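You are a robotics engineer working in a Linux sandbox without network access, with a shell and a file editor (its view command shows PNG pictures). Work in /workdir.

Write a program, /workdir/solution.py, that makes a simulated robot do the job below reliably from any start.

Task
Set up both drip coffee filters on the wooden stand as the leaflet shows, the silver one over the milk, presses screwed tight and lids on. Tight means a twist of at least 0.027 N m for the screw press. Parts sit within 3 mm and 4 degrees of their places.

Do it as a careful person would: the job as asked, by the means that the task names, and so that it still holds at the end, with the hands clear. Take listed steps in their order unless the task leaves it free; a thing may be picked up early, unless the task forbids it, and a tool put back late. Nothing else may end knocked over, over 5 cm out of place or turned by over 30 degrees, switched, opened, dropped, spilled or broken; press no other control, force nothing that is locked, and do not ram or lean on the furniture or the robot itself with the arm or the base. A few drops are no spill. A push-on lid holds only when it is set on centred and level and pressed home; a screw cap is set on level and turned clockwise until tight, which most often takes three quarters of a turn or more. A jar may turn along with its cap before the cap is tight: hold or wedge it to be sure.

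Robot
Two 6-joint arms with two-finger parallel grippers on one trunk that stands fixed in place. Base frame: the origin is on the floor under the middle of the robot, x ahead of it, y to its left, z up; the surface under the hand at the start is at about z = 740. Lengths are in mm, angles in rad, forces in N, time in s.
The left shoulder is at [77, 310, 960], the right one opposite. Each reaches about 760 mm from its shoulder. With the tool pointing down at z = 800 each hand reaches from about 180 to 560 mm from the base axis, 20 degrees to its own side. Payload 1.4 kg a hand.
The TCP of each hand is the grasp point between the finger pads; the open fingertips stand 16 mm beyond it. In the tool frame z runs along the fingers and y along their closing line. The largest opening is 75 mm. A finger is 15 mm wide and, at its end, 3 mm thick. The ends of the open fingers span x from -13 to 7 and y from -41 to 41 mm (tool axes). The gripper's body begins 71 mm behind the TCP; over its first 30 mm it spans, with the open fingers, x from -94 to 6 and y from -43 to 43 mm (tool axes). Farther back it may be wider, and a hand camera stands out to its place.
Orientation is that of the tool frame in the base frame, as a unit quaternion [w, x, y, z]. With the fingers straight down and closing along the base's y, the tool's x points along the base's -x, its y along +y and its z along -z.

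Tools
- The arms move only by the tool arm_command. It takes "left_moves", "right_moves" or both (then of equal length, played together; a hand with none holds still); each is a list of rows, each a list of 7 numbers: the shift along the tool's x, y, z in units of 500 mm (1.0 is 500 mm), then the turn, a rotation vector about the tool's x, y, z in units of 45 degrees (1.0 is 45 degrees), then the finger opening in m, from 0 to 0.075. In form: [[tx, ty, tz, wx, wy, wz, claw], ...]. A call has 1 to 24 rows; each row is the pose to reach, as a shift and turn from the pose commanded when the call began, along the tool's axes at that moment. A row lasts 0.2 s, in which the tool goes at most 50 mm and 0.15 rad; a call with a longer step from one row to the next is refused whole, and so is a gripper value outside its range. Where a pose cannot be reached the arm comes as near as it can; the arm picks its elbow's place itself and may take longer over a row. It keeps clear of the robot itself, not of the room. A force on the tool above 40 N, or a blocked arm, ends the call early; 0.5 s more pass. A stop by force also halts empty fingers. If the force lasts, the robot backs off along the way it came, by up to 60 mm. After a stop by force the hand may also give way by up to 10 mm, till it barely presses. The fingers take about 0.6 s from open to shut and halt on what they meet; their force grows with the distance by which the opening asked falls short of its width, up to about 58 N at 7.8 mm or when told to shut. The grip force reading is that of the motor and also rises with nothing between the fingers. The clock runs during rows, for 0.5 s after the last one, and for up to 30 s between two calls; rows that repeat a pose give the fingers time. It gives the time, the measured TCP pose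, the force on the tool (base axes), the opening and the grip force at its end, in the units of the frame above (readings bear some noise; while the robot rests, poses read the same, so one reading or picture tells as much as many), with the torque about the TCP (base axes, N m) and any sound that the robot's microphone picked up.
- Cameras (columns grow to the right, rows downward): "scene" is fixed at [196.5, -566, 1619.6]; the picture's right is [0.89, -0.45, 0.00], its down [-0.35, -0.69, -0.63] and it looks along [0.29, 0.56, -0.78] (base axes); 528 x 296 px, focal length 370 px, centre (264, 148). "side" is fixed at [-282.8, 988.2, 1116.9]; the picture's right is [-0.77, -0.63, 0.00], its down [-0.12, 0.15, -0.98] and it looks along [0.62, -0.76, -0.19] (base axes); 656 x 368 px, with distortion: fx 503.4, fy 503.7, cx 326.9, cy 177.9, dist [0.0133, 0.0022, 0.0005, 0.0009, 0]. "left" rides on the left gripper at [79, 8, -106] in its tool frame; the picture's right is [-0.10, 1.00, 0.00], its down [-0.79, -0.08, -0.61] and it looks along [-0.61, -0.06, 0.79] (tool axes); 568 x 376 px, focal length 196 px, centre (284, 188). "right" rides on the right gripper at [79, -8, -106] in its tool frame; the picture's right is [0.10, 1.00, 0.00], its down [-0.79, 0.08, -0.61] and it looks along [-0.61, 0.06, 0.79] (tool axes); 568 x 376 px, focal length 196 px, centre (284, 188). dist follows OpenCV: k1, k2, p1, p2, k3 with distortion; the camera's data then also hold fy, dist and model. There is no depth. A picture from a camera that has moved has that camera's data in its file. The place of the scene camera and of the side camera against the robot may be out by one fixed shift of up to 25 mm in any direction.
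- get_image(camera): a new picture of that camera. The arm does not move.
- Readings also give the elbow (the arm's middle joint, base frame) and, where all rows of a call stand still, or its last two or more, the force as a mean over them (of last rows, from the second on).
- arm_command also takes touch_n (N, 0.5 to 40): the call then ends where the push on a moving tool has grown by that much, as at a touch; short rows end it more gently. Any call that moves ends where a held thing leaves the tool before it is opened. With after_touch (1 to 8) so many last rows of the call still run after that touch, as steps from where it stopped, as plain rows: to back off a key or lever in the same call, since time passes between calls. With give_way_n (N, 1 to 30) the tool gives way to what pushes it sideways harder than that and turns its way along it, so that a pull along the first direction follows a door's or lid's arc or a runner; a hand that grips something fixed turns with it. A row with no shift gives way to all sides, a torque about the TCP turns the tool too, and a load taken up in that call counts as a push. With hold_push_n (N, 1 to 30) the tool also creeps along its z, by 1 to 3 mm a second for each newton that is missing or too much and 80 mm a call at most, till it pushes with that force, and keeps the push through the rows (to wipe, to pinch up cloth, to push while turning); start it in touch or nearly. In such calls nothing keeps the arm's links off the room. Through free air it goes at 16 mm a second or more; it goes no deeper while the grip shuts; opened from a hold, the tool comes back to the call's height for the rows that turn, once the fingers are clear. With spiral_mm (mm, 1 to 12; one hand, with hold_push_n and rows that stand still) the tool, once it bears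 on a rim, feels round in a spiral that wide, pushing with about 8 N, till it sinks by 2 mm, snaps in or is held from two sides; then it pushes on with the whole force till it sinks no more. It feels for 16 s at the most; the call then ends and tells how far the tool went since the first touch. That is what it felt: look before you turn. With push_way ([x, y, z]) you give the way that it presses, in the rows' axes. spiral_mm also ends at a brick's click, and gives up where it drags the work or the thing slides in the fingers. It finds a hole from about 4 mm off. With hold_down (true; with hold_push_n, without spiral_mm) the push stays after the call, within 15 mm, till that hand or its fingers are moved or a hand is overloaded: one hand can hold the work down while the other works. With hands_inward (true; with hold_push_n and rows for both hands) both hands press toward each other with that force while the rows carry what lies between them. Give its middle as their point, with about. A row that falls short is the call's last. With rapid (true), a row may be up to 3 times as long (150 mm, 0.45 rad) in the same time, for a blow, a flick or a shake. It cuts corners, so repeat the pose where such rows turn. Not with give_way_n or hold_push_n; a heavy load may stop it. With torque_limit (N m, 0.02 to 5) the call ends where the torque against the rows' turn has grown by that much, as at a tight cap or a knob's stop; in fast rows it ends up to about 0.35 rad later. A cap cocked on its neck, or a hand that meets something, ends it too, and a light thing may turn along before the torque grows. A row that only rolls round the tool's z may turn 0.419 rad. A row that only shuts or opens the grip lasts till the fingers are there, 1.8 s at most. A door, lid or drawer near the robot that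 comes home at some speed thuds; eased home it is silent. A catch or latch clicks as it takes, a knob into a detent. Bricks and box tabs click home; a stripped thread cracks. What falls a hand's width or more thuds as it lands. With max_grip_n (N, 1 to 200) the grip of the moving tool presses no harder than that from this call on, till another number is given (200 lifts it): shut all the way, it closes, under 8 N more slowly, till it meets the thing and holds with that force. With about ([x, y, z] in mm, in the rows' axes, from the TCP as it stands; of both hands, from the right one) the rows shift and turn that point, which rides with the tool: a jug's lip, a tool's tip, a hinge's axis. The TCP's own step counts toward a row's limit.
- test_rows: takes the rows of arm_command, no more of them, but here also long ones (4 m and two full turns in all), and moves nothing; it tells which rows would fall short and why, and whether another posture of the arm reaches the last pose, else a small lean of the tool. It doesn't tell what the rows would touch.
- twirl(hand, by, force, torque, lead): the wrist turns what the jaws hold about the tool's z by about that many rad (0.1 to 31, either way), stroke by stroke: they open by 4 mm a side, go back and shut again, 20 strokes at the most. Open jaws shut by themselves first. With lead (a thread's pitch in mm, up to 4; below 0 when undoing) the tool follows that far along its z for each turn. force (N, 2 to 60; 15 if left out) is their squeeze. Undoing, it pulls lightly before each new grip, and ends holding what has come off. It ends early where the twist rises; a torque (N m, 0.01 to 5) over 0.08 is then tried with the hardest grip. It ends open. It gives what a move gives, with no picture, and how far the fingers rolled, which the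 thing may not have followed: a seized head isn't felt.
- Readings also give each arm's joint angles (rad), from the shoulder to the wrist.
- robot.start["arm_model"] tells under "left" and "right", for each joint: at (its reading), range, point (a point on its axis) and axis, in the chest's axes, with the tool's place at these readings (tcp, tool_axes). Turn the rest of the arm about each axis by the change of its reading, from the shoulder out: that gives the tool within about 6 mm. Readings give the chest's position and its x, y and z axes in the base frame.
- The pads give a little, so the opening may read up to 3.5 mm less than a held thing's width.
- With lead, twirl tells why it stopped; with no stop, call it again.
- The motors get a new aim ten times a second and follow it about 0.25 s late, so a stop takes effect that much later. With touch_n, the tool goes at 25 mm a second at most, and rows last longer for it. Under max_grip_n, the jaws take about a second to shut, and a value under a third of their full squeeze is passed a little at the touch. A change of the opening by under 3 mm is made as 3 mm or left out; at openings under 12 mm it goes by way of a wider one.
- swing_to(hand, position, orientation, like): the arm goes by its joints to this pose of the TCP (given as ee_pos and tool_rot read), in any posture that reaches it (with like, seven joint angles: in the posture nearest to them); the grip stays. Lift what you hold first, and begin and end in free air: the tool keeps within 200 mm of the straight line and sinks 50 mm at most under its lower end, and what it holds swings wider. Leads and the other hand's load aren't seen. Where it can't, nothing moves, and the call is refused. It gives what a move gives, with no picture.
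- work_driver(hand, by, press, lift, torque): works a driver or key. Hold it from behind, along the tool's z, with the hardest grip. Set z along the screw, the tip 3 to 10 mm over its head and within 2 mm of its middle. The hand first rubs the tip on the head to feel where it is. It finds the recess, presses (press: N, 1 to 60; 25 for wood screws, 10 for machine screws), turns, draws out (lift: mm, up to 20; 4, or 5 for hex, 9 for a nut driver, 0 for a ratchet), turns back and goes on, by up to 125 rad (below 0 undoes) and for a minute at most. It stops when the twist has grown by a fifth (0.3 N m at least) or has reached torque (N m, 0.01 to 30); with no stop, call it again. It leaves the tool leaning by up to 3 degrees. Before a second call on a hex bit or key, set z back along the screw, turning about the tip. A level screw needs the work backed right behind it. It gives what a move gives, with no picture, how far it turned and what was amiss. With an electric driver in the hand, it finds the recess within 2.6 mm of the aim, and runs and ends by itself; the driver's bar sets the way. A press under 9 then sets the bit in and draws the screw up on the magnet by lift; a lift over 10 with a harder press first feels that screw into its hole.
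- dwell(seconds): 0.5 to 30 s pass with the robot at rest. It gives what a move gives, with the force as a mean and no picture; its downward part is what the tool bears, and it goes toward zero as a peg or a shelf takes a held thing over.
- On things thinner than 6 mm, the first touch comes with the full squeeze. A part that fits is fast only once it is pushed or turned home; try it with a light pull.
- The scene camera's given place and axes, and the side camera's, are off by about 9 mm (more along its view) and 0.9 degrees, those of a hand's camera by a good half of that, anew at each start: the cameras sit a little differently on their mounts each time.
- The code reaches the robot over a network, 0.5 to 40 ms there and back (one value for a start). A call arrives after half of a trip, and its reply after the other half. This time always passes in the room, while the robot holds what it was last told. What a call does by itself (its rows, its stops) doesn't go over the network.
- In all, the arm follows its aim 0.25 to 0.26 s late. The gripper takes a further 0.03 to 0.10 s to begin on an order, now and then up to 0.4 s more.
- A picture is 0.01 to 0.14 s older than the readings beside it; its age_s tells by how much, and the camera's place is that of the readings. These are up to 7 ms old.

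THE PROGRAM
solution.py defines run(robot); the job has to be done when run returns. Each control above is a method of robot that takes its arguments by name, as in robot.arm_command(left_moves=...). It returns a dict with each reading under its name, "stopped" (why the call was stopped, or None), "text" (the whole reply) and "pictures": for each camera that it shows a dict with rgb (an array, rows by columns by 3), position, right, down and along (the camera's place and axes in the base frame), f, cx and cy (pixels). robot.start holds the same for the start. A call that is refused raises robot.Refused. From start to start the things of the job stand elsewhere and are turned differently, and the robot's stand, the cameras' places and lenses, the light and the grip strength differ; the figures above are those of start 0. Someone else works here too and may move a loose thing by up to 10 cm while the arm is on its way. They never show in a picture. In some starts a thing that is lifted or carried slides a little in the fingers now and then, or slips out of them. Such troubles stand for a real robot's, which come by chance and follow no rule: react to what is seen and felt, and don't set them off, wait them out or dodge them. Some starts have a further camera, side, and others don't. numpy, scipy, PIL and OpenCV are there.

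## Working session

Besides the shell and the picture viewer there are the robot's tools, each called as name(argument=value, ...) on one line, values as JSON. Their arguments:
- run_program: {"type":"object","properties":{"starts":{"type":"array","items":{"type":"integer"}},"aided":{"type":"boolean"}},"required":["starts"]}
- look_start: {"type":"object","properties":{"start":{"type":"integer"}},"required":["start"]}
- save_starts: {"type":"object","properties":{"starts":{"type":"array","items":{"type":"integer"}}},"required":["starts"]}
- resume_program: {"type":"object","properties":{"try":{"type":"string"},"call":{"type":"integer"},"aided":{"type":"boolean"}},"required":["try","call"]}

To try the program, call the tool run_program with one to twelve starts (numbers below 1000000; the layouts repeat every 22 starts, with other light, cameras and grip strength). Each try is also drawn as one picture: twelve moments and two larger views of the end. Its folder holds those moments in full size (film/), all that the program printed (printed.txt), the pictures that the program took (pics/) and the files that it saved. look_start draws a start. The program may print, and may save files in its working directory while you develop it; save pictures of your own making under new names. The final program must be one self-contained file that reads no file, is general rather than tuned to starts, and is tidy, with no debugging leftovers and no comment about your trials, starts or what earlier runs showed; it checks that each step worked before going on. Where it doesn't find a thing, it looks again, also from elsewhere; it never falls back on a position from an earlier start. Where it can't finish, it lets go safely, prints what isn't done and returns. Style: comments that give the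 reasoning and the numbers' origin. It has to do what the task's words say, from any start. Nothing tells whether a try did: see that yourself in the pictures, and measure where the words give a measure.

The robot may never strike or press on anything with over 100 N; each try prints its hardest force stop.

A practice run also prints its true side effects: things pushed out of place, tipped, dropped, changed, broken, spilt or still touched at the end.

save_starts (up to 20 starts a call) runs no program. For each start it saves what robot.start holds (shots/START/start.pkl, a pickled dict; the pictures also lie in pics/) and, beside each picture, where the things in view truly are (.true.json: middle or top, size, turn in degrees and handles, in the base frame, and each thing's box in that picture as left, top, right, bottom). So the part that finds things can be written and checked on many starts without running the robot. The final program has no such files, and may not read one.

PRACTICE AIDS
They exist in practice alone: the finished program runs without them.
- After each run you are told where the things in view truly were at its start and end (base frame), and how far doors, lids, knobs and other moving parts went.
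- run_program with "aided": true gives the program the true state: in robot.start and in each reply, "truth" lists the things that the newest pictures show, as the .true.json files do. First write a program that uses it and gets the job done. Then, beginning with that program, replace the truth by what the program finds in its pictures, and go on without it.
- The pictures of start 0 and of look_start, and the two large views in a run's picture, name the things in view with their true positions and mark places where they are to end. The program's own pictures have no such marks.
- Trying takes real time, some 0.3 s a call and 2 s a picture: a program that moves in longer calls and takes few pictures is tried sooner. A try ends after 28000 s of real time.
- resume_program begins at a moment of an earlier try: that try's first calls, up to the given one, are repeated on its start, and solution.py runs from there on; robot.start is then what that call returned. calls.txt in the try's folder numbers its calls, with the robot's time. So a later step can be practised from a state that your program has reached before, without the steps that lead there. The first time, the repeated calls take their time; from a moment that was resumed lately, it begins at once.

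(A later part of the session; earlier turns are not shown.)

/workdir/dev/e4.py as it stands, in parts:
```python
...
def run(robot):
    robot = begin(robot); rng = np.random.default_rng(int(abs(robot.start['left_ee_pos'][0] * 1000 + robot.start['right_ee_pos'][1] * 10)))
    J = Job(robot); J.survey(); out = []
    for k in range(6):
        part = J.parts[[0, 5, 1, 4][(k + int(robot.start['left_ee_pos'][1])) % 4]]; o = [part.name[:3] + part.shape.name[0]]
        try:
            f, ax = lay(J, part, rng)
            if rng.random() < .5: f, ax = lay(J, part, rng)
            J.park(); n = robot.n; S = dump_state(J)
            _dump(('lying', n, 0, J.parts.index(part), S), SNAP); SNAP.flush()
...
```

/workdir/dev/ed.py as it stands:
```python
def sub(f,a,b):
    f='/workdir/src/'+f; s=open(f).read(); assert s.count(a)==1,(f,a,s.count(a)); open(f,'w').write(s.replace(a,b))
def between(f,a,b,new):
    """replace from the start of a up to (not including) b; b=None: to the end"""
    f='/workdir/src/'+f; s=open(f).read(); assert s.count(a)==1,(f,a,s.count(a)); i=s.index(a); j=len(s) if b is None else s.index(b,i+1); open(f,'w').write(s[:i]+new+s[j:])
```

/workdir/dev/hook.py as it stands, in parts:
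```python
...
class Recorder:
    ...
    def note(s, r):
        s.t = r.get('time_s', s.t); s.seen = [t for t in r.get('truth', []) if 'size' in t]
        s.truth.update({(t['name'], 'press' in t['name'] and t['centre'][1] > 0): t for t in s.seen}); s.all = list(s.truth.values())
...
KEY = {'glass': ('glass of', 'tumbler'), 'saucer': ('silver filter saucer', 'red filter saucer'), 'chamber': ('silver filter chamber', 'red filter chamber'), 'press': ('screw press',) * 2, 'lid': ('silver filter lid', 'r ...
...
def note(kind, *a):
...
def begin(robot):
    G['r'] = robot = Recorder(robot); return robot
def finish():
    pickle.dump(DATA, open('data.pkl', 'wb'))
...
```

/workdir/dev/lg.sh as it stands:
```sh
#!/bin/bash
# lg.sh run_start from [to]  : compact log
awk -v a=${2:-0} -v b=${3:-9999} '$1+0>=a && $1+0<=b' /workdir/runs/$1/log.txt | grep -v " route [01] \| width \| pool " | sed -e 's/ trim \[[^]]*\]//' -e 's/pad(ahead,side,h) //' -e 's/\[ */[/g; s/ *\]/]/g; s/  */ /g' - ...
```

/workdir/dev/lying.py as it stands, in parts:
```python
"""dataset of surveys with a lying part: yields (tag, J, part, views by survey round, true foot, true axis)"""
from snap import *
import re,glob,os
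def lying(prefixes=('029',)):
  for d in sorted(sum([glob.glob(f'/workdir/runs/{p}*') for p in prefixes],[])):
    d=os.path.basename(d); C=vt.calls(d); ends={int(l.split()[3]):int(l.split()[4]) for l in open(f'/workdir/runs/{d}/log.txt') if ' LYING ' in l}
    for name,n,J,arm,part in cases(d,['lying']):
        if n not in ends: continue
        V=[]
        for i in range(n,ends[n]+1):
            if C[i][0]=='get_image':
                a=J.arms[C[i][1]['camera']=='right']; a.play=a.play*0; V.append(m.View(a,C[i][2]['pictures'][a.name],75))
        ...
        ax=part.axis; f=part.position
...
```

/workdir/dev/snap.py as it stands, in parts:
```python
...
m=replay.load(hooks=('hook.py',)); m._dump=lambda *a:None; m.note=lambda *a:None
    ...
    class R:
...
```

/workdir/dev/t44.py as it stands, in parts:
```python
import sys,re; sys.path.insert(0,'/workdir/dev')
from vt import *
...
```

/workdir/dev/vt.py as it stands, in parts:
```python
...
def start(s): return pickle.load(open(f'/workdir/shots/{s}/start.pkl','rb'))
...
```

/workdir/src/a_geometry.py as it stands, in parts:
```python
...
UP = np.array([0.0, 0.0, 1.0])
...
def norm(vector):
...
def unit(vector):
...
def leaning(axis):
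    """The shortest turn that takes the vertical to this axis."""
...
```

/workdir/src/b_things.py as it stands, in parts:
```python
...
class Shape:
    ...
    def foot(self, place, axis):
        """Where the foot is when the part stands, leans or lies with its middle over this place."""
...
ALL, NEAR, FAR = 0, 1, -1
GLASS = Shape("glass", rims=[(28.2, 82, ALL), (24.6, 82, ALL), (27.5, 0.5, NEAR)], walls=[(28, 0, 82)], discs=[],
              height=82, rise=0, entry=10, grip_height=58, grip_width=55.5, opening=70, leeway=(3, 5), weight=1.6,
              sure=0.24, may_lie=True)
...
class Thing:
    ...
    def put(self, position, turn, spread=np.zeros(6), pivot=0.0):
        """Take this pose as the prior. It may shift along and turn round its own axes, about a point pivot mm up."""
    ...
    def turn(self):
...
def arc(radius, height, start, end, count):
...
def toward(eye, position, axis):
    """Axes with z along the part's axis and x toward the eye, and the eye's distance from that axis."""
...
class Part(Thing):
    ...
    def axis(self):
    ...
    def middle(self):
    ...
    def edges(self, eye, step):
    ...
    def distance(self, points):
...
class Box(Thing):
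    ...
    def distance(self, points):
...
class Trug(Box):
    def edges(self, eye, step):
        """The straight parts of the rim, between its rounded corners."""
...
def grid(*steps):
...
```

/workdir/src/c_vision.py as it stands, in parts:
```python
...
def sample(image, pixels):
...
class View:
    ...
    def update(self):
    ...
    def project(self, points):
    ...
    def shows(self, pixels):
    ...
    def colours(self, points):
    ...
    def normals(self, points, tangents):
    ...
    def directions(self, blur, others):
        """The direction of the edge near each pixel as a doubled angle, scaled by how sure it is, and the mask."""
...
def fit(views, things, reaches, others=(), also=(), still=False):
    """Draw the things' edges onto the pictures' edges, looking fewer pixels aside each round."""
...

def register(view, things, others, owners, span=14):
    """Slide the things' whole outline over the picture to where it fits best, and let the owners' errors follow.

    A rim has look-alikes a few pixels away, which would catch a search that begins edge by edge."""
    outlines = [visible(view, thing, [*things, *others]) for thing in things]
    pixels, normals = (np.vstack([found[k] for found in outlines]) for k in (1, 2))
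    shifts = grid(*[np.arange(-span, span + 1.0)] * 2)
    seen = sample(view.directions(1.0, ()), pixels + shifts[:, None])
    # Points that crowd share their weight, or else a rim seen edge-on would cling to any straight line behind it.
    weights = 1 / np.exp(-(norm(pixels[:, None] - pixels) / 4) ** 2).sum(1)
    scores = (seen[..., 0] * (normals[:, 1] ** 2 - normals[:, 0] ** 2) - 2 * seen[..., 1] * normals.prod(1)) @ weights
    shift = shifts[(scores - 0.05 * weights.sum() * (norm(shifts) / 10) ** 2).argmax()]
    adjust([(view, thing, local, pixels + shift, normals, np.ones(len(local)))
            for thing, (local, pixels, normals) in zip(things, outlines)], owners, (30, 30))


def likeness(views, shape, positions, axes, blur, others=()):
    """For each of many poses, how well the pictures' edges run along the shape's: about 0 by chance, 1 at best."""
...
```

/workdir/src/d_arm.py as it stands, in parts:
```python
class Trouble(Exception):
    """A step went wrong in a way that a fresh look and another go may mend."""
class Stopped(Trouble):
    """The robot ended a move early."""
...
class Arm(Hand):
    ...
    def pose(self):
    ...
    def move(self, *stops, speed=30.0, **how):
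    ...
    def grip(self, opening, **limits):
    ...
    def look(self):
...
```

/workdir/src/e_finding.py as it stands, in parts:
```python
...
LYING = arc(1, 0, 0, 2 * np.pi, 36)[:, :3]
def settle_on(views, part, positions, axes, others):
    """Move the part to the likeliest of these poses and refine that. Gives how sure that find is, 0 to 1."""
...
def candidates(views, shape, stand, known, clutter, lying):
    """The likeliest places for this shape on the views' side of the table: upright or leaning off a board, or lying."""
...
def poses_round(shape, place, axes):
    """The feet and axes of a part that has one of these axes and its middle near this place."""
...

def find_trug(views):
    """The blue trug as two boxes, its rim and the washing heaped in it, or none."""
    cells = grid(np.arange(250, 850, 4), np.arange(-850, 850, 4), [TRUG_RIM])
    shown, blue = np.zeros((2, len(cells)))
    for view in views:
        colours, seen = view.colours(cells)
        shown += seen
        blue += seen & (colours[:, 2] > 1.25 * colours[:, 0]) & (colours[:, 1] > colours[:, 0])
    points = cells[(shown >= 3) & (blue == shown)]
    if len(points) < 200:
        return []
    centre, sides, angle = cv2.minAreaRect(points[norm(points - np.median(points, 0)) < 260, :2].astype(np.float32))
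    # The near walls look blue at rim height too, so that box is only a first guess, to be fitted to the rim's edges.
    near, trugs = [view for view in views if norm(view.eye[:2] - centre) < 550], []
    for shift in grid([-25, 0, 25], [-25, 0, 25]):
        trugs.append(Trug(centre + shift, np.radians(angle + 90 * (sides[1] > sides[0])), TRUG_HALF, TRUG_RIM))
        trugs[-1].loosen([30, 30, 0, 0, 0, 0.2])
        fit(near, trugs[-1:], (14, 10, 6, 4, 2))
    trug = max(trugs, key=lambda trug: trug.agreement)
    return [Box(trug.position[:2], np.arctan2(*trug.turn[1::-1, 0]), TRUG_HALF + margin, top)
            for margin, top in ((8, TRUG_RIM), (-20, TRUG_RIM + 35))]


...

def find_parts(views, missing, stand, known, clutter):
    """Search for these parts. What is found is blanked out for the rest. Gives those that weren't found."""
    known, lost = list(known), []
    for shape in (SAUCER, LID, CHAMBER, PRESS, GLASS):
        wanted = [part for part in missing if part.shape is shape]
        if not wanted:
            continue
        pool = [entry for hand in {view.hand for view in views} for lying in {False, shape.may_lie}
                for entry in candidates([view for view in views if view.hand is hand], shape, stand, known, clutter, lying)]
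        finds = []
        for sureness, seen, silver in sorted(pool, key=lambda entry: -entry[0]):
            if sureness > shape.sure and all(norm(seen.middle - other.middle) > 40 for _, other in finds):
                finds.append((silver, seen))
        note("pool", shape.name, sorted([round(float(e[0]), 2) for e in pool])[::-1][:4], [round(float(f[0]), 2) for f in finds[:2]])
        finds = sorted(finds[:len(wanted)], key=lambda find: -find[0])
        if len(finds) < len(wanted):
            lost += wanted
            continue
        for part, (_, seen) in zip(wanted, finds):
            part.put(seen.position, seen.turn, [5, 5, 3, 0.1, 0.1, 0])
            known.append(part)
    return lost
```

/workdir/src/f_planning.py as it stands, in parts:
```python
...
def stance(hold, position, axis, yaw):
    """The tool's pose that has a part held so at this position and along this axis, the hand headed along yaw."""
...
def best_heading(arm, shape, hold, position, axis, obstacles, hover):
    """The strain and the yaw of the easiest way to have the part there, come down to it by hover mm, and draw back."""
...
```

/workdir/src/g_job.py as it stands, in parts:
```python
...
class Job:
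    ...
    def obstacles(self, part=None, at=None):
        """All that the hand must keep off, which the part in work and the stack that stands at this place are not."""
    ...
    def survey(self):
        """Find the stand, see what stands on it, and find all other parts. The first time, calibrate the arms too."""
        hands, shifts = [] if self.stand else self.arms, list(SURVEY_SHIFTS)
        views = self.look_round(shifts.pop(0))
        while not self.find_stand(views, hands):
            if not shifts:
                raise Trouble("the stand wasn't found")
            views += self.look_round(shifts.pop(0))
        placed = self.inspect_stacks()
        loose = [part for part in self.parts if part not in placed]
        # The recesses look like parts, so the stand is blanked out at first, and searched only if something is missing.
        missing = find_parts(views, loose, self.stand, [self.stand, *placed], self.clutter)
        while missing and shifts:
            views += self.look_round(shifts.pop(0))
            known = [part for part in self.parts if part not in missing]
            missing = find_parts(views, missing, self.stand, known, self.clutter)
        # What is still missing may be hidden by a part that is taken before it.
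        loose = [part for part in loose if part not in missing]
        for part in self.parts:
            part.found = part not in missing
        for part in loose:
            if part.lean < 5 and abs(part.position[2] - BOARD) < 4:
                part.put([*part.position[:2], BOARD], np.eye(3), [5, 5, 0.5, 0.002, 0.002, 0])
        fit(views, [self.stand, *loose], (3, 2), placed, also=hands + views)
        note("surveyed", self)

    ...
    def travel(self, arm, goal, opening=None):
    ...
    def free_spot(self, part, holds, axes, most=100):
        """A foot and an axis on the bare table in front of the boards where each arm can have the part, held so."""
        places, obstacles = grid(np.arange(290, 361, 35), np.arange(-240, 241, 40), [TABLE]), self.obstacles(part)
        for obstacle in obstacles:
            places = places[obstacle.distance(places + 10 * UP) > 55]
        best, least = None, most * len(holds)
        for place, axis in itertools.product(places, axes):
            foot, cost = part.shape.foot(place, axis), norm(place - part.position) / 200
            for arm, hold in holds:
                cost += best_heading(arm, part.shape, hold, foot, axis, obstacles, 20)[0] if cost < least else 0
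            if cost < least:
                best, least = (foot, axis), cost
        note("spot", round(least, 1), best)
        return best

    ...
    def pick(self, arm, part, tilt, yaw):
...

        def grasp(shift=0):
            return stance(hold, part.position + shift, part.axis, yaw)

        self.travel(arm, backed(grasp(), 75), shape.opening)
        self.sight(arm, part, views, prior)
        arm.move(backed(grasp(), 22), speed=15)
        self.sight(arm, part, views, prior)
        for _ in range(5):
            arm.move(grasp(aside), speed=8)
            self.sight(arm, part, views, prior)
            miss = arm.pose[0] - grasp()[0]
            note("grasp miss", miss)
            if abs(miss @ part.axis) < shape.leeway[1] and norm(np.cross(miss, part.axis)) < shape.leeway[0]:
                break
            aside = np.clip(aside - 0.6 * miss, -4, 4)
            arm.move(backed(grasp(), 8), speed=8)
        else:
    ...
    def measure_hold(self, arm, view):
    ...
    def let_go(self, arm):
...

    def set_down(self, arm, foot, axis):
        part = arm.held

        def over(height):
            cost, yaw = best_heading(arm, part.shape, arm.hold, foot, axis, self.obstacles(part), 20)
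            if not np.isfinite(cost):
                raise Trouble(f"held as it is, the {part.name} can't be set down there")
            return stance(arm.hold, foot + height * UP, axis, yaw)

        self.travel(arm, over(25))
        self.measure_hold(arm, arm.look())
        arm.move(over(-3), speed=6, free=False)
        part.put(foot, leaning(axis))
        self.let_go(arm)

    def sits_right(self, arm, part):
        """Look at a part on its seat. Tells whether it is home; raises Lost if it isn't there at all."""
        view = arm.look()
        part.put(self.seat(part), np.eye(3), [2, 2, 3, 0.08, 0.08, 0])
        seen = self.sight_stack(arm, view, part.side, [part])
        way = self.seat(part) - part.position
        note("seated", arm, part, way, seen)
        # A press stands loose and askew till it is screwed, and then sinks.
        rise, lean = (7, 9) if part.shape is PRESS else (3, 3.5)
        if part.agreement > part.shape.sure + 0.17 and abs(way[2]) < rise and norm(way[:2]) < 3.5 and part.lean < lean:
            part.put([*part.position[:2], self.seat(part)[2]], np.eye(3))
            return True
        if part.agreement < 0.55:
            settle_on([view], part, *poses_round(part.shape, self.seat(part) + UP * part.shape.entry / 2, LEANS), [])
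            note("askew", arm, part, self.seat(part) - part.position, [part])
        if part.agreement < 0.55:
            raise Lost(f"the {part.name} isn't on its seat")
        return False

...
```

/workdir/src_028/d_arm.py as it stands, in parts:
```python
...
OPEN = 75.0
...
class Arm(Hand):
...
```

View /workdir/pics/b.png

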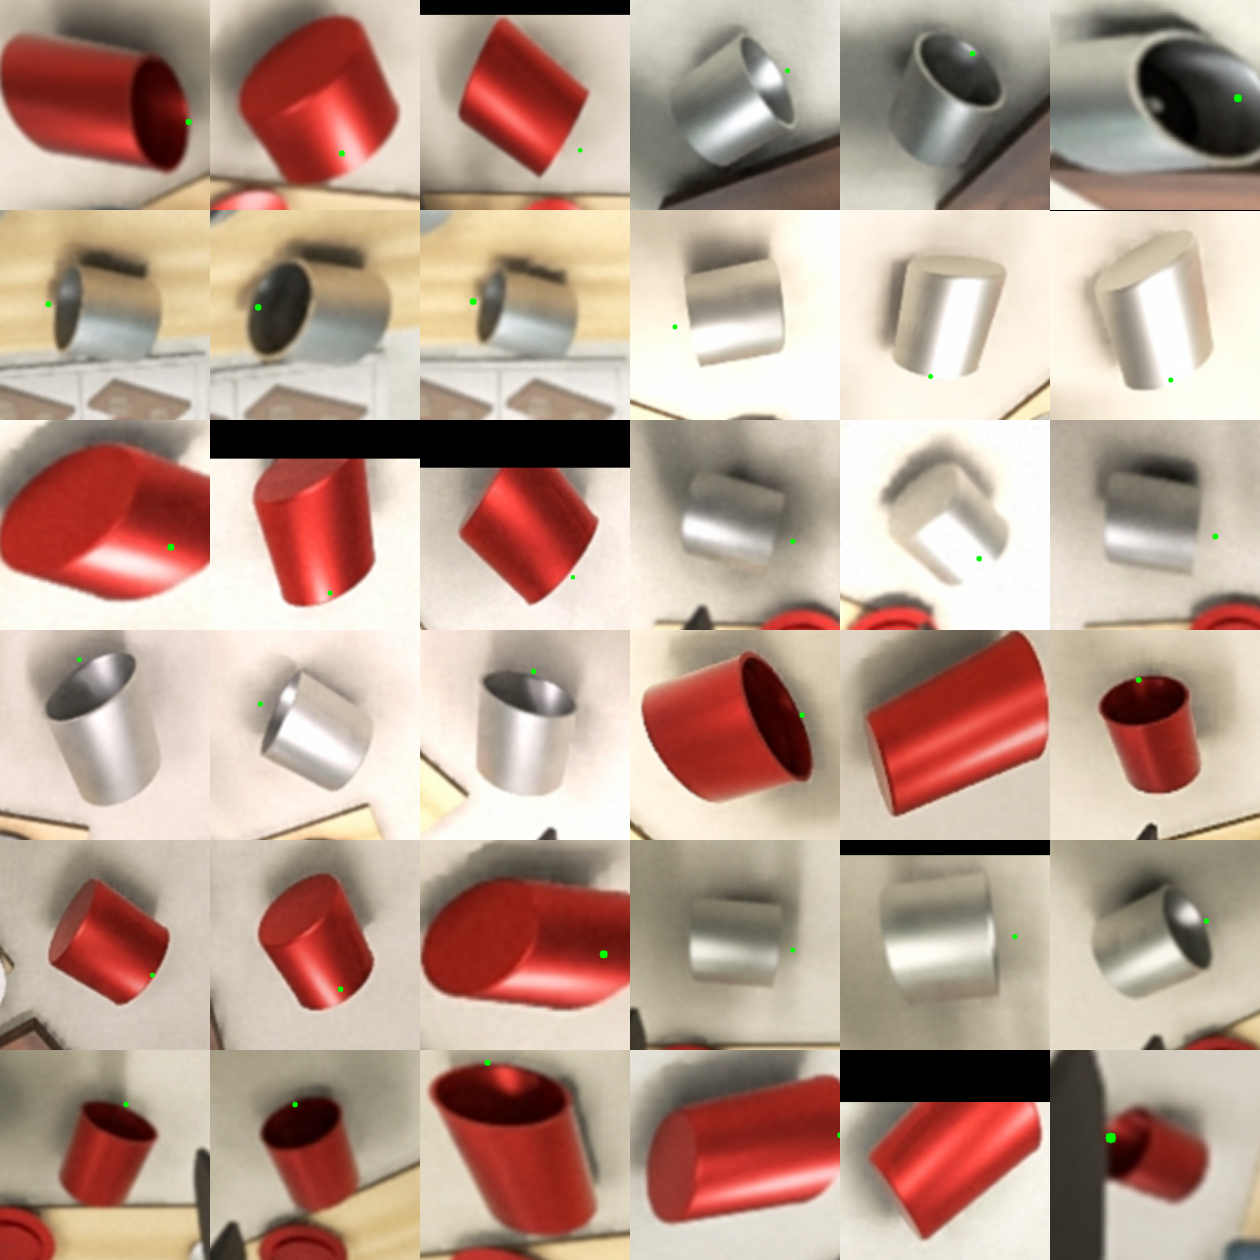

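View /workdir/pics/a.png

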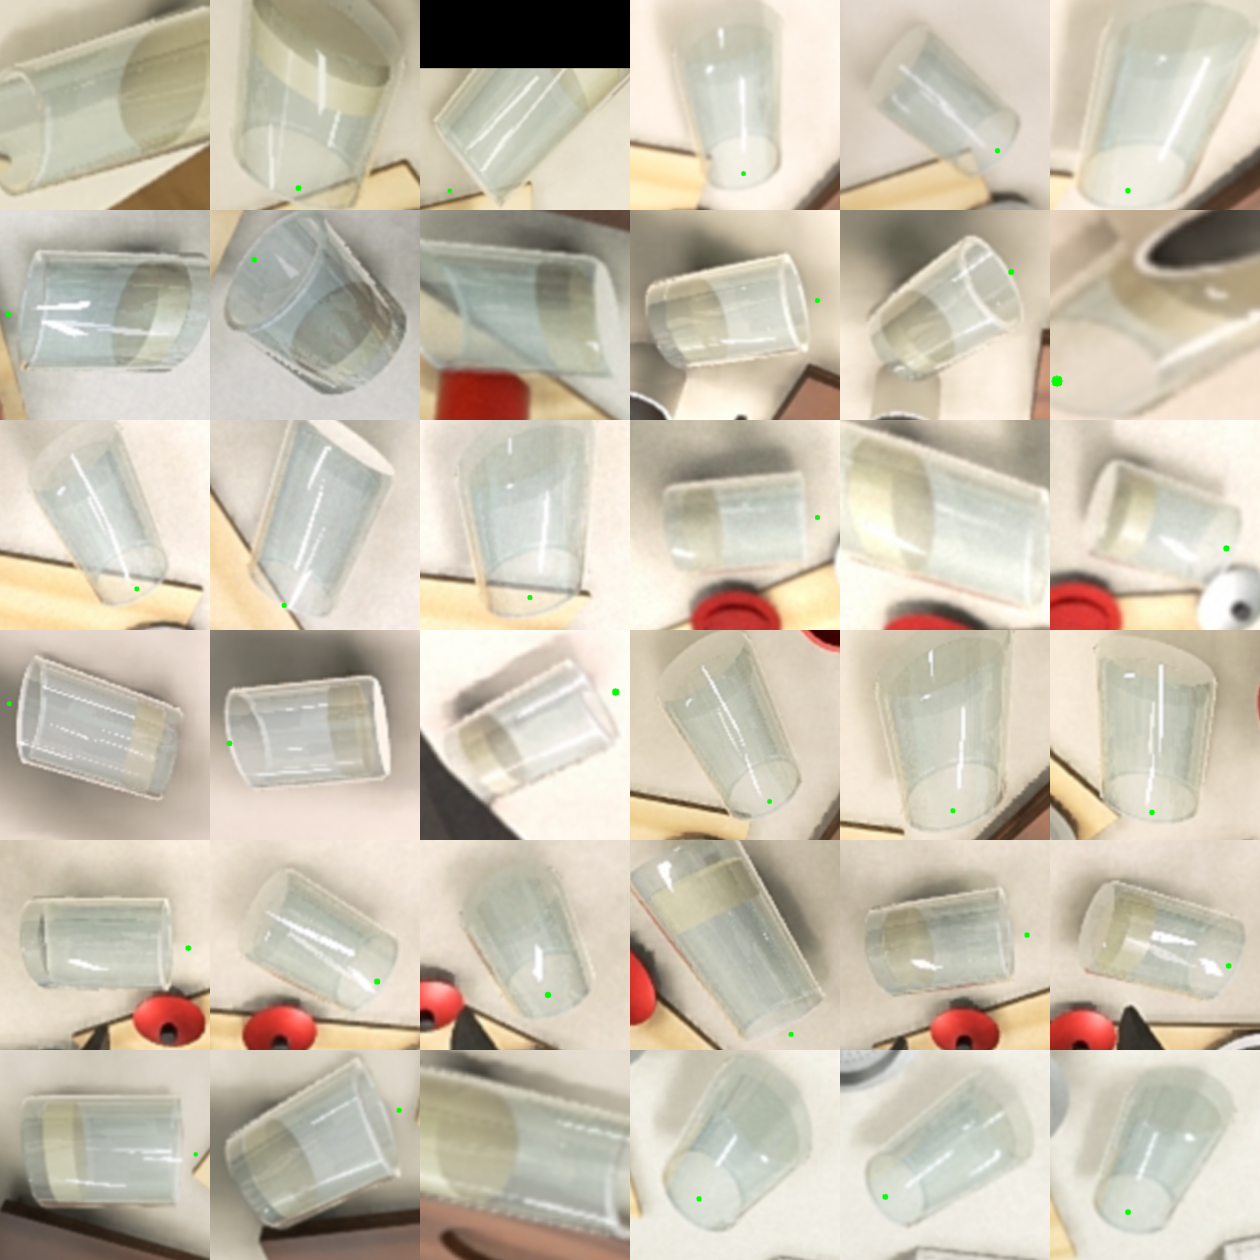

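```bash
cd /workdir; cat > dev/t46.py <<'E'
from lying import *
import pickle
np.set_printoptions(precision=0,linewidth=220)
def ring(V,part,r,z,lo,hi):
    tot=w=0
    for v in V:
        fr,d=m.toward(v.eye,part.position,part.axis); a=m.arc(r,z,lo,hi,30); P=part.position+a[:,:3]@fr.T
        px,n,_=v.normals(P,a[:,3:]@fr.T); s=m.sample(v.F,px); tot+=(s[:,0]*(n[:,1]**2-n[:,0]**2)-2*s[:,1]*n.prod(1)).sum(); w+=s[:,2].sum()
    return tot/(w+1)
zs=np.array([-2,0,2,4,6,8,10,12,14,16,18,20,22,24,40,60,70,74,78,80,82,84]); R={}
for tag,J,part,V,f,ax in lying():
    part.put(f,m.leaning(ax),[3,3,3,.1,.1,0]); m.fit(V,[part],(3,2))
    V=[v for v in V if v.shows(v.project(part.edges(v.eye,8)[0])[0]).mean()>.3]
    if part.shape is m.GLASS:
        for v in V: v.F=v.directions(.7,[])
        for r in (24.6,28):
            for nm,lo,hi in (('near',-1.2,1.2),('far',1.94,4.34)): R.setdefault((part.side,r,nm),[]).append([ring(V,part,r,z,lo,hi) for z in zs])
    else:
        o=[]
        for v in V:
            for e,z in ((1,52),(-1,0)):
                c=part.position+part.axis*z; cos=m.unit(v.eye-c)@part.axis*e
                P=c+np.vstack([m.arc(r,0,0,2*np.pi,12)[:,:3] for r in (8,16)])@part.turn.T; col,sh=v.colours(P)
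                if cos>.25 and sh.all(): o.append('%s%.2f/%.1f'%('M' if e>0 else 'f',np.log(col.sum(1)+20).std(),cos))
        print(tag,part.name[:3],*o[:12])
print(zs)
for k in sorted(R): print(k,np.mean(R[k],0)*100)
E
cd dev; python t46.py
```

```text
start0:62 red M0.38/0.8 M0.49/0.8 f0.05/0.6 M0.28/0.5
start1:62 sil M0.67/0.8 M0.40/0.3 M0.30/0.5 f0.07/0.7
start1:329 sil M0.23/0.3 M0.22/0.3 M0.17/0.3 M0.48/0.8 M0.16/0.6 M0.52/0.8 M0.70/1.0 M0.63/1.0 M0.62/0.9 M0.63/0.9
start2:62 sil f0.03/0.6 f0.05/0.5 f0.04/0.8 f0.05/0.7 f0.09/0.5 f0.03/0.3 M0.27/0.7 M0.18/0.5 M0.39/0.6
start3:64 red M0.71/0.9 f0.05/0.7
start3:351 sil M0.49/0.6 f0.07/0.9 M0.44/0.5 M0.52/0.5 f0.06/0.5 f0.07/0.9 f0.07/0.9
start4:85 sil f0.02/0.5 f0.03/0.5 M0.34/0.4 f0.03/0.4 f0.03/0.3 M0.37/0.6 M0.64/0.7 M0.31/0.6 M0.33/0.5 M0.41/0.4 M0.43/0.4 M0.43/0.4
start5:83 red M0.44/0.3 M0.42/0.5 M0.43/0.4 M0.48/0.4 M0.29/0.5 M0.14/0.4
start6:80 red f0.04/0.4 f0.05/0.7 f0.04/0.5 f0.06/0.5
start6:349 sil M0.51/0.5 M0.47/0.5 M0.53/0.4 f0.06/0.6 f0.03/1.0 f0.04/0.9 M0.53/0.6 M0.37/0.5 f0.04/0.9 f0.04/0.9
start6:725 red M0.52/0.4 M0.50/0.5 M0.47/0.6 M0.14/0.5 M0.18/0.4
start7:293 red f0.04/0.3 f0.04/0.4
[-2  0  2  4  6  8 10 12 14 16 18 20 22 24 40 60 70 74 78 80 82 84]
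(-1, 24.6, 'far') [ 27.  23.  10.   7.  10.  14.  13.   3.  -6. -10. -12. -13. -14. -13. -16. -17. -14.  -8.   7.  21.  28.  17.]
(-1, 24.6, 'near') [ 16.  21.  13.   3.   0.   2.   4.   1.  -7. -11. -12. -13. -13. -13. -13.  -8.  -4.  -0.   9.  19.  26.  31.]
(-1, 28, 'far') [ 19.  26.  19.  11.   7.   5.   6.   6.   1.  -5. -10. -13. -14. -15. -18. -18. -15. -12.   0.   7.  15.  18.]
(-1, 28, 'near') [ 20.  20.   7.  -0.  -2.   0.   2.  -4.  -9. -11. -13. -13. -13. -13. -13.  -7.  -4.   2.  19.  34.  42.  31.]
(1, 24.6, 'far') [  9.  11.   5.   0.  -1.   2.   4.   5.   4.   3.   0.   1.   7.  13. -14. -14. -12.  -8.   7.  20.  27.  21.]
(1, 24.6, 'near') [ 24.  29.  20.  11.  14.  16.  21.  19.   2.  -9. -12. -10.  -2.   3.  -9. -12.  -9.  -4.  10.  20.  27.  23.]
(1, 28, 'far') [  5.   9.   7.   3.  -0.  -1.   2.   4.   6.   5.   5.   6.   7.   9. -16. -16. -13.  -8.   7.  17.  24.  19.]
(1, 28, 'near') [ 22.  30.  30.  22.  13.   9.  12.   9.   2.  -7.  -9.  -6.  -3.   0.  -9. -13. -11.  -6.  12.  26.  32.  26.]
```

```bash
cd /workdir; cat > dev/t47.py <<'E'
from lying import *
import time,dataclasses
def ring(V,part,r,z):
    tot=w=0
    for v in V:
        a=m.arc(r,z,0,2*np.pi,40); P=part.position+a[:,:3]@part.turn.T
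        px,n,_=v.normals(P,a[:,3:]@part.turn.T); s=m.sample(v.F,px); tot+=(s[:,0]*(n[:,1]**2-n[:,0]**2)-2*s[:,1]*n.prod(1)).sum(); w+=s[:,2].sum()
    return tot/(w+1)
k=0
for tag,J,part,V,f,ax in lying():
    if part.shape is not m.GLASS: continue
    k+=1
    if k%2!=int(sys.argv[1]): continue
    mid=f+ax*41; known=[J.stand]+[p for p in J.parts if p is not part]
    for nv in sorted({20,min(len(V),40)}):
      pool=[]
      for a in J.arms:
        W=[v for v in V[:nv] if v.hand is a]
        pool+=[(s,p,W) for s,p,_ in m.candidates(W,m.GLASS,J.stand,known,J.clutter,True)]
      pool.sort(key=lambda e:-e[0]); good=[e for e in pool if m.norm(e[1].middle-mid)<10 and abs(e[1].axis@ax)>.95]; bad=[e for e in pool if m.norm(e[1].middle-mid)>40]
      o=''
      if good:
        s,p,W=good[0]
        for v in W: v.F=v.directions(.7,[])
        ev=np.mean([ring(W,p,r,z)-ring(W,p,r,82-z) for r in (24.6,27) for z in (7,9,11,13)])*np.sign(p.axis@ax)
        o='true %.2f (a%.2f d%.0f %+d) end %.2f'%(s,p.agreement,m.norm(p.middle-mid),np.sign(p.axis@ax),ev)
      print(tag,nv,part.name[:3],mid.round(),o,'| false',*['%.2f(a%.2f)%s'%(s,p.agreement,p.middle.round()) for s,p,_ in bad[:2]],flush=True)
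E
cd dev; (python t47.py 0 > /tmp/a.txt & python t47.py 1 > /tmp/b.txt; wait); cat /tmp/a.txt /tmp/b.txt
```

```text
start0:438 20 red [ 384. -183.  768.] true 0.28 (a0.49 d4 -1) end 0.03 | false 0.18(a0.39)[ 708. -406.  773.] 0.16(a0.32)[399.  45. 773.]
start0:438 40 red [ 384. -183.  768.] true 0.23 (a0.42 d4 -1) end 0.09 | false 0.18(a0.40)[ 708. -406.  772.] 0.15(a0.29)[398.  46. 775.]
start2:186 20 sil [361.  60. 768.] true 0.42 (a0.66 d3 +1) end 0.11 | false 0.16(a0.34)[ 709. -408.  774.] 0.15(a0.31)[571. -76. 772.]
start3:476 20 sil [366. 395. 768.] true 0.23 (a0.41 d7 +1) end 0.12 | false 0.17(a0.33)[480.  -2. 789.] 0.14(a0.33)[ 577. -353.  773.]
start3:476 40 sil [366. 395. 768.] true 0.23 (a0.42 d5 +1) end 0.18 | false 0.20(a0.44)[ 704. -365.  775.] 0.18(a0.34)[480.  -2. 789.]
start5:225 20 red [ 381. -237.  768.]  | false 0.21(a0.42)[ 718. -469.  776.] 0.13(a0.29)[ 437. -142.  790.]
start5:225 40 red [ 381. -237.  768.]  | false 0.22(a0.54)[718. -93. 775.] 0.16(a0.31)[ 438. -140.  774.]
start6:538 20 sil [ 357. -256.  768.]  | false 0.19(a0.40)[463. -50. 788.] 0.17(a0.31)[452. -54. 789.]
start6:538 40 sil [ 357. -256.  768.] true 0.30 (a0.54 d6 -1) end 0.11 | false 0.17(a0.35)[452. -54. 788.] 0.17(a0.38)[447. -49. 789.]
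start7:391 20 red [ 565. -106.  768.] true 0.39 (a0.60 d4 -1) end 0.09 | false 0.21(a0.42)[ 707. -408.  773.] 0.14(a0.32)[445. 305. 773.]
start7:391 40 red [ 565. -106.  768.] true 0.36 (a0.57 d3 -1) end 0.09 | false 0.15(a0.29)[391. -46. 774.] 0.14(a0.32)[384. -37. 787.]
start0:250 20 sil [358. 385. 768.]  | false 0.26(a0.54)[723. 125. 774.] 0.19(a0.40)[ 708. -405.  773.]
start1:429 20 sil [499. -79. 768.] true 0.40 (a0.60 d7 +1) end 0.02 | false 0.20(a0.44)[517. -29. 773.] 0.18(a0.40)[ 462. -162.  774.]
start1:429 40 sil [499. -79. 768.] true 0.42 (a0.63 d6 +1) end 0.06 | false 0.22(a0.46)[518. -29. 773.] 0.21(a0.47)[ 459. -155.  773.]
start3:163 20 red [ 395. -222.  768.]  | false 0.17(a0.31)[482.  -1. 789.] 0.16(a0.33)[417. -22. 788.]
start3:163 40 red [ 395. -222.  768.]  | false 0.19(a0.34)[480.  -2. 789.] 0.18(a0.33)[422. -21. 773.]
start4:228 20 sil [348.  95. 768.] true 0.44 (a0.69 d1 -1) end 0.07 | false 0.21(a0.41)[614. -13. 774.] 0.20(a0.40)[ 696. -410.  775.]
start6:224 20 red [ 356. -287.  768.]  | false 0.18(a0.38)[462. -50. 787.] 0.17(a0.31)[452. -54. 789.]
start6:224 40 red [ 356. -287.  768.] true 0.28 (a0.53 d7 -1) end 0.11 | false 0.18(a0.38)[448. -50. 788.] 0.17(a0.31)[461. 345. 773.]
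start7:212 20 sil [369. 131. 768.] true 0.28 (a0.52 d7 +1) end 0.16 | false 0.19(a0.40)[ 701. -405.  774.] 0.15(a0.29)[367. -44. 790.]
```

```bash
cd /workdir; cat > dev/t48.py <<'E'
from lying import *
import time,dataclasses,cv2
G=m.GLASS; ALL,NEAR,FAR=0,1,-1
SH={'G':G,'A':dataclasses.replace(G,rims=[(28,82,ALL),(24.6,82,FAR),(26.5,0,ALL)]),'B':dataclasses.replace(G,rims=[(28,82,NEAR),(25,82,FAR),(27,0,NEAR),(26,0,FAR)],walls=[(28,0,82),(25,10,82)]),
    'C':dataclasses.replace(G,rims=[(27,82,ALL),(26.5,0,ALL)],walls=[(26.5,0,82)])}
k=0
for tag,J,part,V,f,ax in lying():
    if part.shape is not m.GLASS: continue
    k+=1
    if k%2!=int(sys.argv[1]): continue
    mid=f+ax*41; known=[J.stand]+[p for p in J.parts if p is not part]; a=J.arms[int(mid[1]<0)]; W=[v for v in V[:40] if v.hand is a]
    places=m.grid(np.arange(220,740,7),a.side*np.arange(-40,560,7),[744]); places=places[m.norm((places-a.chain.points[0])[:,:2])<690]
    for t in known+J.clutter: places=places[t.distance(places+10*m.UP)>0]
    o=[]
    for floor in (6,3.5):
      for v in W:
        across,down=(cv2.Sobel(v.image,cv2.CV_32F,*way,scale=1/8) for way in ((1,0),(0,1))); xx,yy,xy=(across*across).sum(2),(down*down).sum(2),(across*down).sum(2); sure=v.free/(xx+yy+floor**2); v.field=np.dstack([(yy-xx)*sure,-2*xy*sure,v.free])
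      for nm,sh in SH.items():
        if floor==6 and nm=='B': continue
        S=np.max([m.likeness(W,sh,sh.foot(places,x),np.tile(x,(len(places),1)),2.0,known) for x in m.LYING[::2]],0); d=m.norm((places-mid)[:,:2])
        o.append('%s%.0f %.2f/%.2f'%(nm,floor,S[d<10].max(),S[d>40].max()))
    print(tag,len(W),*o,sep=' | ',flush=True)
E
cd dev; (timeout 560 python t48.py 0 > /tmp/a.txt & timeout 560 python t48.py 1 > /tmp/b.txt; wait); cat /tmp/a.txt /tmp/b.txt
```

```text
start0:438 | 20 | G6 0.41/0.40 | A6 0.41/0.44 | C6 0.44/0.42 | G4 0.48/0.44 | A4 0.47/0.49 | B4 0.53/0.46 | C4 0.50/0.47
start2:186 | 10 | G6 0.50/0.45 | A6 0.44/0.44 | C6 0.45/0.46 | G4 0.54/0.52 | A4 0.48/0.51 | B4 0.52/0.54 | C4 0.48/0.53
start3:476 | 20 | G6 0.48/0.40 | A6 0.46/0.37 | C6 0.49/0.38 | G4 0.52/0.45 | A4 0.49/0.42 | B4 0.53/0.46 | C4 0.53/0.43
start5:225 | 20 | G6 0.37/0.39 | A6 0.35/0.39 | C6 0.36/0.37 | G4 0.41/0.43 | A4 0.39/0.44 | B4 0.40/0.43 | C4 0.40/0.43
start6:538 | 20 | G6 0.38/0.42 | A6 0.37/0.45 | C6 0.39/0.42 | G4 0.42/0.44 | A4 0.41/0.48 | B4 0.43/0.43 | C4 0.43/0.45
start7:391 | 20 | G6 0.43/0.40 | A6 0.43/0.42 | C6 0.44/0.41 | G4 0.48/0.44 | A4 0.48/0.46 | B4 0.49/0.46 | C4 0.49/0.45
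start0:250 | 10 | G6 0.35/0.42 | A6 0.33/0.44 | C6 0.37/0.43 | G4 0.39/0.48 | A4 0.35/0.51 | B4 0.40/0.50 | C4 0.41/0.49
start1:429 | 20 | G6 0.56/0.40 | A6 0.53/0.40 | C6 0.54/0.37 | G4 0.59/0.43 | A4 0.56/0.44 | B4 0.55/0.46 | C4 0.56/0.41
start3:163 | 20 | G6 0.36/0.40 | A6 0.34/0.41 | C6 0.36/0.41 | G4 0.40/0.45 | A4 0.38/0.45 | B4 0.39/0.47 | C4 0.40/0.45
start4:228 | 10 | G6 0.43/0.44 | A6 0.39/0.42 | C6 0.43/0.42 | G4 0.46/0.49 | A4 0.42/0.47 | B4 0.46/0.52 | C4 0.45/0.47
start6:224 | 20 | G6 0.43/0.43 | A6 0.42/0.45 | C6 0.48/0.43 | G4 0.47/0.46 | A4 0.46/0.48 | B4 0.52/0.44 | C4 0.52/0.46
start7:212 | 10 | G6 0.36/0.40 | A6 0.36/0.42 | C6 0.37/0.42 | G4 0.40/0.45 | A4 0.39/0.46 | B4 0.40/0.48 | C4 0.41/0.47
```

```bash
cd /workdir; for x in "0 0 240" "1 106 108" "1 168 177" "3 715 719" "6 124 137" "6 780 891" "7 44 70"; do set -- $x; echo "== $1"; W=150 dev/lg.sh 029_start$1 $2 $3 | grep -B7 "SETBACK.*\(where\|reach\|left the\|held th\)" | grep -v surveyed| tail -8; done
```

```text
== 0
130 246s sight a0.61 [1.3 -0.4 1.4] t0/0
130 246s grasp miss [-1.4 0.6 -2.6]
134 251s hold a0.63 [-1.5 -0.2 55.2] tilt 58.7 0.2 [9.3 -0.2 4.] t13/0
137 260s hold a0.48 [-3.9 -0.8 57.3] tilt 46.2 1.3 [-4.6 0.7 -1.9] t92/101
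141 267s LAY red glass right 120 [481.4 95.1 740.] [0.9 -0.4 0.]
141 267s route -16 1
143 272s sight a0.37 [-10.1 4.4 -0.5] t90/90
143 272s SETBACK the red glass isn't where it was
== 1
106 180s spot 20 None
106 180s spot 20 None
106 180s spot 20 None
106 180s spot 20 None
106 180s spot 6.7 (array([290., 160., 740.]), array([0., 0., 1.]))
106 180s route -22 1
108 215s sight a0.17 [-31.5 -85.9 1.6] t88/89
108 215s SETBACK the silver chamber isn't where it was
== 1
170 337s LAY silver glass left 135 [343.3 330.6 740.] [0.1 1. 0.]
170 337s route -8 1
172 342s sight a0.49 [-0.5 6.3 0.1] t89/90
174 344s sight a0.50 [0.1 6.1 0.3] t88/90
176 346s sight a0.29 [-0.6 6.9 0.6] t88/90
176 346s SETBACK the silver glass isn't where it was
== 3
715 1321s RESULT redc TROUBLE no lay
715 1321s LAY red glass left -35 [546.7 382.9 748.] [-0.8 0.6 0.]
715 1321s route -17 1
717 1355s sight a0.47 [-1.6 3. 1.5] t0/0
719 1357s sight a0.21 [-1.8 3.4 1.9] t0/0
719 1357s SETBACK the red glass isn't where it was
== 6
124 210s route -23 1
126 245s sight a0.79 [-2.7 0. 2.7] t88/89
128 247s sight a0.75 [-3.1 0.7 2.8] t88/89
130 249s sight a0.84 [-3. 0.4 2.3] t88/89
130 249s grasp miss [-0.1 2.8 0.7]
134 253s hold a0.86 [0.6 -0. 36.8] tilt -51.0 0.0 [-2. -0.4 2.] t89/89
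137 262s hold a0.80 [1.1 0.3 37.] tilt -51.3 0.7 [-3.5 2.7 1.1] t0/1
137 262s SETBACK the left arm can't reach [286. 74. 805.]
== 6
831 1564s LAY red glass left 65 [580.3 265.9 748.] [0.1 1. 0.]
831 1564s route -12 1
834 1573s sight a0.71 [-3.1 0.6 1.4] t1/0
836 1575s sight a0.58 [-3.2 0.3 1.3] t1/0
838 1577s sight a0.61 [-2.4 -0.1 1.] t1/0
838 1577s grasp miss [-2.1 0.5 1.1]
842 1581s hold a0.61 [-2.1 0.3 59.1] tilt 65.3 -0.2 [-2.1 -1.1 1.6] t2/1
843 1582s SETBACK the left arm was stopped: stopped in row 4 (left hand): the held thing left the tool; the commanded pose is now the measured one
== 7
44 58s LAY red chamber right 50 [335.6 -185.3 740.] [0.6 -0.8 0.]
44 58s route -24 1
46 92s sight a0.85 [-1.3 -4.7 0.5] t0/0
48 94s sight a0.88 [-1.3 -4.6 0.9] t0/0
50 95s sight a0.88 [-1.3 -4.5 1.] t0/0
50 95s grasp miss [-0.3 0.9 0.7]
54 99s hold a0.80 [-0.2 0.1 34.7] tilt 50.0 -0.1 [-1.3 -4.7 4.7] t2/0
56 108s SETBACK the right arm was stopped: stopped in row 12 (right hand): the held thing left the tool; the commanded pose is now the measured one
```

```bash
cd /workdir; cat > /tmp/p.py <<'E'
import sys; sys.path.insert(0,'/workdir/dev')
from ed import *
sub('e_finding.py','    for _ in range(5):\n        place = places','    for _ in range(16 if lying else 5):\n        place = places')
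sub('e_finding.py','''def find_trug''','''def openness(views, part):
    """Above 0 if a lying part's mouth is at the end where its axis has it, below 0 if it is at the other."""
    total = 0.0
    for view, end in itertools.product(views, (1, -1)):
        def rings(radii, depths):
            local = np.vstack([arc(radius, end * (part.shape.height / 2 - depth), 0, 2 * np.pi, 24)
                               for radius in radii for depth in depths])
            return part.middle + local[:, :3] @ part.turn.T, local[:, 3:] @ part.turn.T

        if part.shape is GLASS:
            # A glass's floor shows as one more rim, 10 mm in from its foot.
            pixels, normals, _ = view.normals(*rings((24.6, 27), (7, 9, 11, 13)))
            total -= end * alike(sample(view.directions(0.7, ()), pixels), normals).sum()
        elif end * unit(view.eye - part.middle) @ part.axis > 0.45:
            # A chamber's foot is evenly lit to 5 %, the hollow of its mouth varies by 15 to 70 %.
            colours, shown = view.colours(rings((8, 16), (0,))[0])
            total += end * shown.all() * np.log(np.log(colours.sum(1) + 20).std() / 0.11 + 0.1)
    return total


def find_trug''')
sub('c_vision.py','''    scores = (seen[..., 0] * (normals[:, 1] ** 2 - normals[:, 0] ** 2) - 2 * seen[..., 1] * normals.prod(1)) @ weights
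''','''    scores = alike(seen, normals) @ weights
''')
sub('c_vision.py','''def register(''','''def alike(seen, normals):
    """1 where a sure edge of the picture runs square to these normals, -1 where it runs along them."""
    return seen[..., 0] * (normals[:, 1] ** 2 - normals[:, 0] ** 2) - 2 * seen[..., 1] * normals.prod(1)


def register(''')
sub('e_finding.py','def find_parts(views, missing, stand, known, clutter):','def find_parts(views, missing, stand, known, clutter, fallen):')
sub('e_finding.py','for lying in {False, shape.may_lie}','for lying in {False, fallen and shape.may_lie}')
sub('e_finding.py','''            part.put(seen.position, seen.turn, [5, 5, 3, 0.1, 0.1, 0])
''','''            if seen.lies and openness(views, seen) < 0:
                seen.put(seen.position + seen.axis * shape.height, leaning(-seen.axis))
            part.put(seen.position, seen.turn, [5, 5, 3, 0.1, 0.1, 0])
''')
sub('g_job.py','[self.stand, *placed], self.clutter)','[self.stand, *placed], self.clutter, not hands)')
sub('g_job.py','self.stand, known, self.clutter)','self.stand, known, self.clutter, True)')
between('g_job.py','    def set_down(self','    def sits_right','''    def set_down(self, arm, foot, axis):
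        part = arm.held
        cost, yaw = best_heading(arm, part.shape, arm.hold, foot, axis, self.obstacles(part), 20)
        if not np.isfinite(cost):
            raise Trouble(f"held as it is, the {part.name} can't be set down there")
        self.travel(arm, stance(arm.hold, foot + 25 * UP, axis, yaw))
        self.measure_hold(arm, arm.look())
        arm.move(stance(arm.hold, foot - 3 * UP, axis, yaw), speed=6, free=False)
        part.put(foot, leaning(axis))
        self.let_go(arm)

''')
sub('g_job.py','np.arange(290, 361, 35), np.arange(-240, 241, 40)','np.arange(300, 391, 30), np.arange(-240, 241, 40)')
E
python /tmp/p.py; cat > dev/t49.py <<'E'
from lying import *
import time
k=0
for tag,J,part,V,f,ax in lying():
    k+=1
    if k%2!=int(sys.argv[1]): continue
    mid=f+ax*part.shape.height/2; known=[J.stand]+[p for p in J.parts if p is not part]; o=[]
    for nv in (20,40,60):
        if nv>len(V): break
        t0=time.process_time(); lost=m.find_parts(V[:nv],[part],J.stand,known,J.clutter,True)
        o.append('%d:%s %.0fs'%(nv,'missed' if lost else 'd%.0f ax%.2f op%.1f'%(m.norm(part.middle-mid),part.axis@ax,m.openness(V[:nv],part)),time.process_time()-t0))
        if not lost: break
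    print(tag,part.name[:3],part.shape.name,*o,flush=True)
E
cd dev; (timeout 570 python t49.py 0 > /tmp/a.txt & timeout 570 python t49.py 1 > /tmp/b.txt; wait); cat /tmp/a.txt /tmp/b.txt
```

```text
start0:250 sil glass 20:d6 ax1.00 op117.9 31s
start1:62 sil chamber 20:d2 ax1.00 op3.3 19s
start1:429 sil glass 20:d7 ax-1.00 op33.7 24s
start2:186 sil glass 20:d3 ax1.00 op193.9 31s
start3:163 red glass 20:missed 30s 40:d5 ax1.00 op341.8 54s
start3:476 sil glass 20:missed 27s 40:missed 55s
start4:228 sil glass 20:d1 ax1.00 op135.6 29s
start5:225 red glass 20:missed 31s 40:d4 ax1.00 op339.0 53s
start6:224 red glass 20:missed 31s 40:d7 ax1.00 op330.1 57s
start6:538 sil glass 20:missed 27s 40:d6 ax1.00 op401.5 59s
start0:62 red chamber 20:d4 ax1.00 op4.5 23s
start0:438 red glass 20:d4 ax1.00 op30.0 32s
start1:329 sil chamber 20:d3 ax1.00 op10.6 17s
start2:62 sil chamber 20:d3 ax1.00 op1.1 20s
start3:64 red chamber 20:d4 ax1.00 op2.7 21s
start3:351 sil chamber 20:missed 20s 40:missed 34s
start4:85 sil chamber 20:d2 ax1.00 op3.4 18s
start5:83 red chamber 20:missed 22s 40:d3 ax1.00 op4.1 39s
start6:80 red chamber 20:d3 ax1.00 op2.9 22s
start6:349 sil chamber 20:d3 ax1.00 op1.6 20s
start6:725 red chamber 20:d3 ax1.00 op1.6 21s
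start7:293 red chamber 20:d3 ax1.00 op0.9 22s
```

```bash
cd /workdir; cat > /tmp/p.py <<'E'
import sys; sys.path.insert(0,'/workdir/dev')
from ed import *
sub('e_finding.py','''            if seen.lies and openness(views, seen) < 0:
                seen.put(seen.position + seen.axis * shape.height, leaning(-seen.axis))
''','''            if seen.lies:
                turned = Part("", shape)
                settle_on(views, turned, *poses_round(shape, seen.middle - UP * shape.radius, [-seen.axis]), known)
                seen = max(seen, turned, key=lambda way: openness(views, way))
''')
E
python /tmp/p.py; cat > dev/e6.py <<'E'
# practice only: let go of parts at random moments of their carry
MOST_SETBACKS, MOST_STEPS = 14, 70
_travel, _send, _run = Job.travel, Arm.send, run
def travel(J, arm, goal, opening=None):
    part = arm.held
    if part and not hasattr(part, 'carried'):
        part.carried = True; G['drop'] = G['drops'] < 3 and G['rng'].random() < (0.25 if part.shape.may_lie else 0.4)
    try: _travel(J, arm, goal, opening)
    finally: G['drop'] = False
def send(arm, commands, *a, **k):
    if not (G.get('drop') and arm.held): return _send(arm, commands, *a, **k)
    G['drop'] = False; G['drops'] += 1; n = int(G['rng'].integers(2, len(commands) - 2)); part = arm.held
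    _send(arm, commands[:n]); arm.opening = OPEN; _send(arm, commands[n:n + 2] + commands[n + 1:n + 2] * 3); arm.opening = 0; arm.grip(0)
    note('DROP', part.name, n, len(commands), arm.pose[0]); print('DROP', part.name, arm.pose[0].round()); G['dropped'] = part
    raise Stopped('dropped')
_survey = Job.survey
def survey(J):
    _survey(J); part = G.pop('dropped', None)
    if part:
        T = [t for t in G['r'].all if KEY[part.shape.name][part.side < 0] in t['name']]
        o = 'LANDED', [(t['centre'], t['tilt']) for t in T], part.found, part.middle.round(), round(part.lean); note(*o); print(*o)
Job.travel, Arm.send, Job.survey = travel, send, survey
def run(robot):
    G.update(drops=0, rng=np.random.default_rng(int(abs(robot.start['left_ee_pos'][0] * 1000 + robot.start['right_ee_pos'][1] * 10)) + 1))
    robot = begin(robot); t0 = time.process_time()
    try: _run(robot)
    except Exception as e:
        note('FAIL', traceback.format_exc()); print(repr(e))
    note('END cpu', round(time.process_time() - t0)); finish()
E
cd dev; sed -i 's/if k%2!=int(sys.argv\[1\]): continue/if k%2!=int(sys.argv[1]) or len(sys.argv)>2 and tag not in sys.argv[2:]: continue/' t49.py; (python t49.py 0 start1:429 start2:186 & python t49.py 1 start0:438 start7:293; wait); cd ..; dev/build.sh dev/hook.py dev/e6.py
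```

```text
start0:438 red glass 20:d3 ax1.00 op35.5 28s
start1:429 sil glass 20:d7 ax1.00 op-21.7 35s
start7:293 red chamber 20:d3 ax1.00 op0.0 19s
start2:186 sil glass 20:d3 ax1.00 op193.9 28s
1805 solution.py
```

```bash
cd /workdir; cat > /tmp/p.py <<'E'
import sys; sys.path.insert(0,'/workdir/dev')
from ed import *
between('e_finding.py','    total = 0.0\n    for view, end','def find_trug','''    total = 0.0
    for view, end in itertools.product(views, (1, -1)):
        out = end * part.axis
        centre = part.middle + out * part.shape.height / 2
        if part.shape is GLASS:
            # A glass's floor shows as one more rim, 10 mm in from its foot.
            rims = np.vstack([arc(radius, -depth, 0, 2 * np.pi, 24) for radius, depth in grid([24.6, 27], [7, 9, 11, 13])])
            pixels, normals, _ = view.normals(centre + rims[:, :3] @ leaning(out).T, rims[:, 3:] @ leaning(out).T)
            total -= end * alike(sample(view.directions(0.7, ()), pixels), normals).sum()
        elif unit(view.eye - centre) @ out > 0.25:
            # A chamber's foot is evenly lit to 5 %, the hollow of its mouth varies by 15 to 70 %.
            disc = np.vstack([arc(radius, 0, 0, 2 * np.pi, 12) for radius in (8, 16)])
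            colours, shown = view.colours(centre + disc[:, :3] @ leaning(out).T)
            total += end * shown.all() * np.log(np.log(colours.sum(1) + 20).std() / 0.11 + 0.1)
    return total


''')
E
python /tmp/p.py; cd dev; (python t49.py 0 start2:186 start1:62 & python t49.py 1 start2:62 start7:293; wait); cd ..; dev/build.sh dev/hook.py dev/e6.py
```

```text
start2:62 sil chamber 20:d3 ax1.00 op0.8 20s
start1:62 sil chamber 20:d2 ax1.00 op4.5 23s
start7:293 red chamber 20:d3 ax1.00 op0.8 22s
start2:186 sil glass 20:d3 ax1.00 op194.9 33s
1804 solution.py
```

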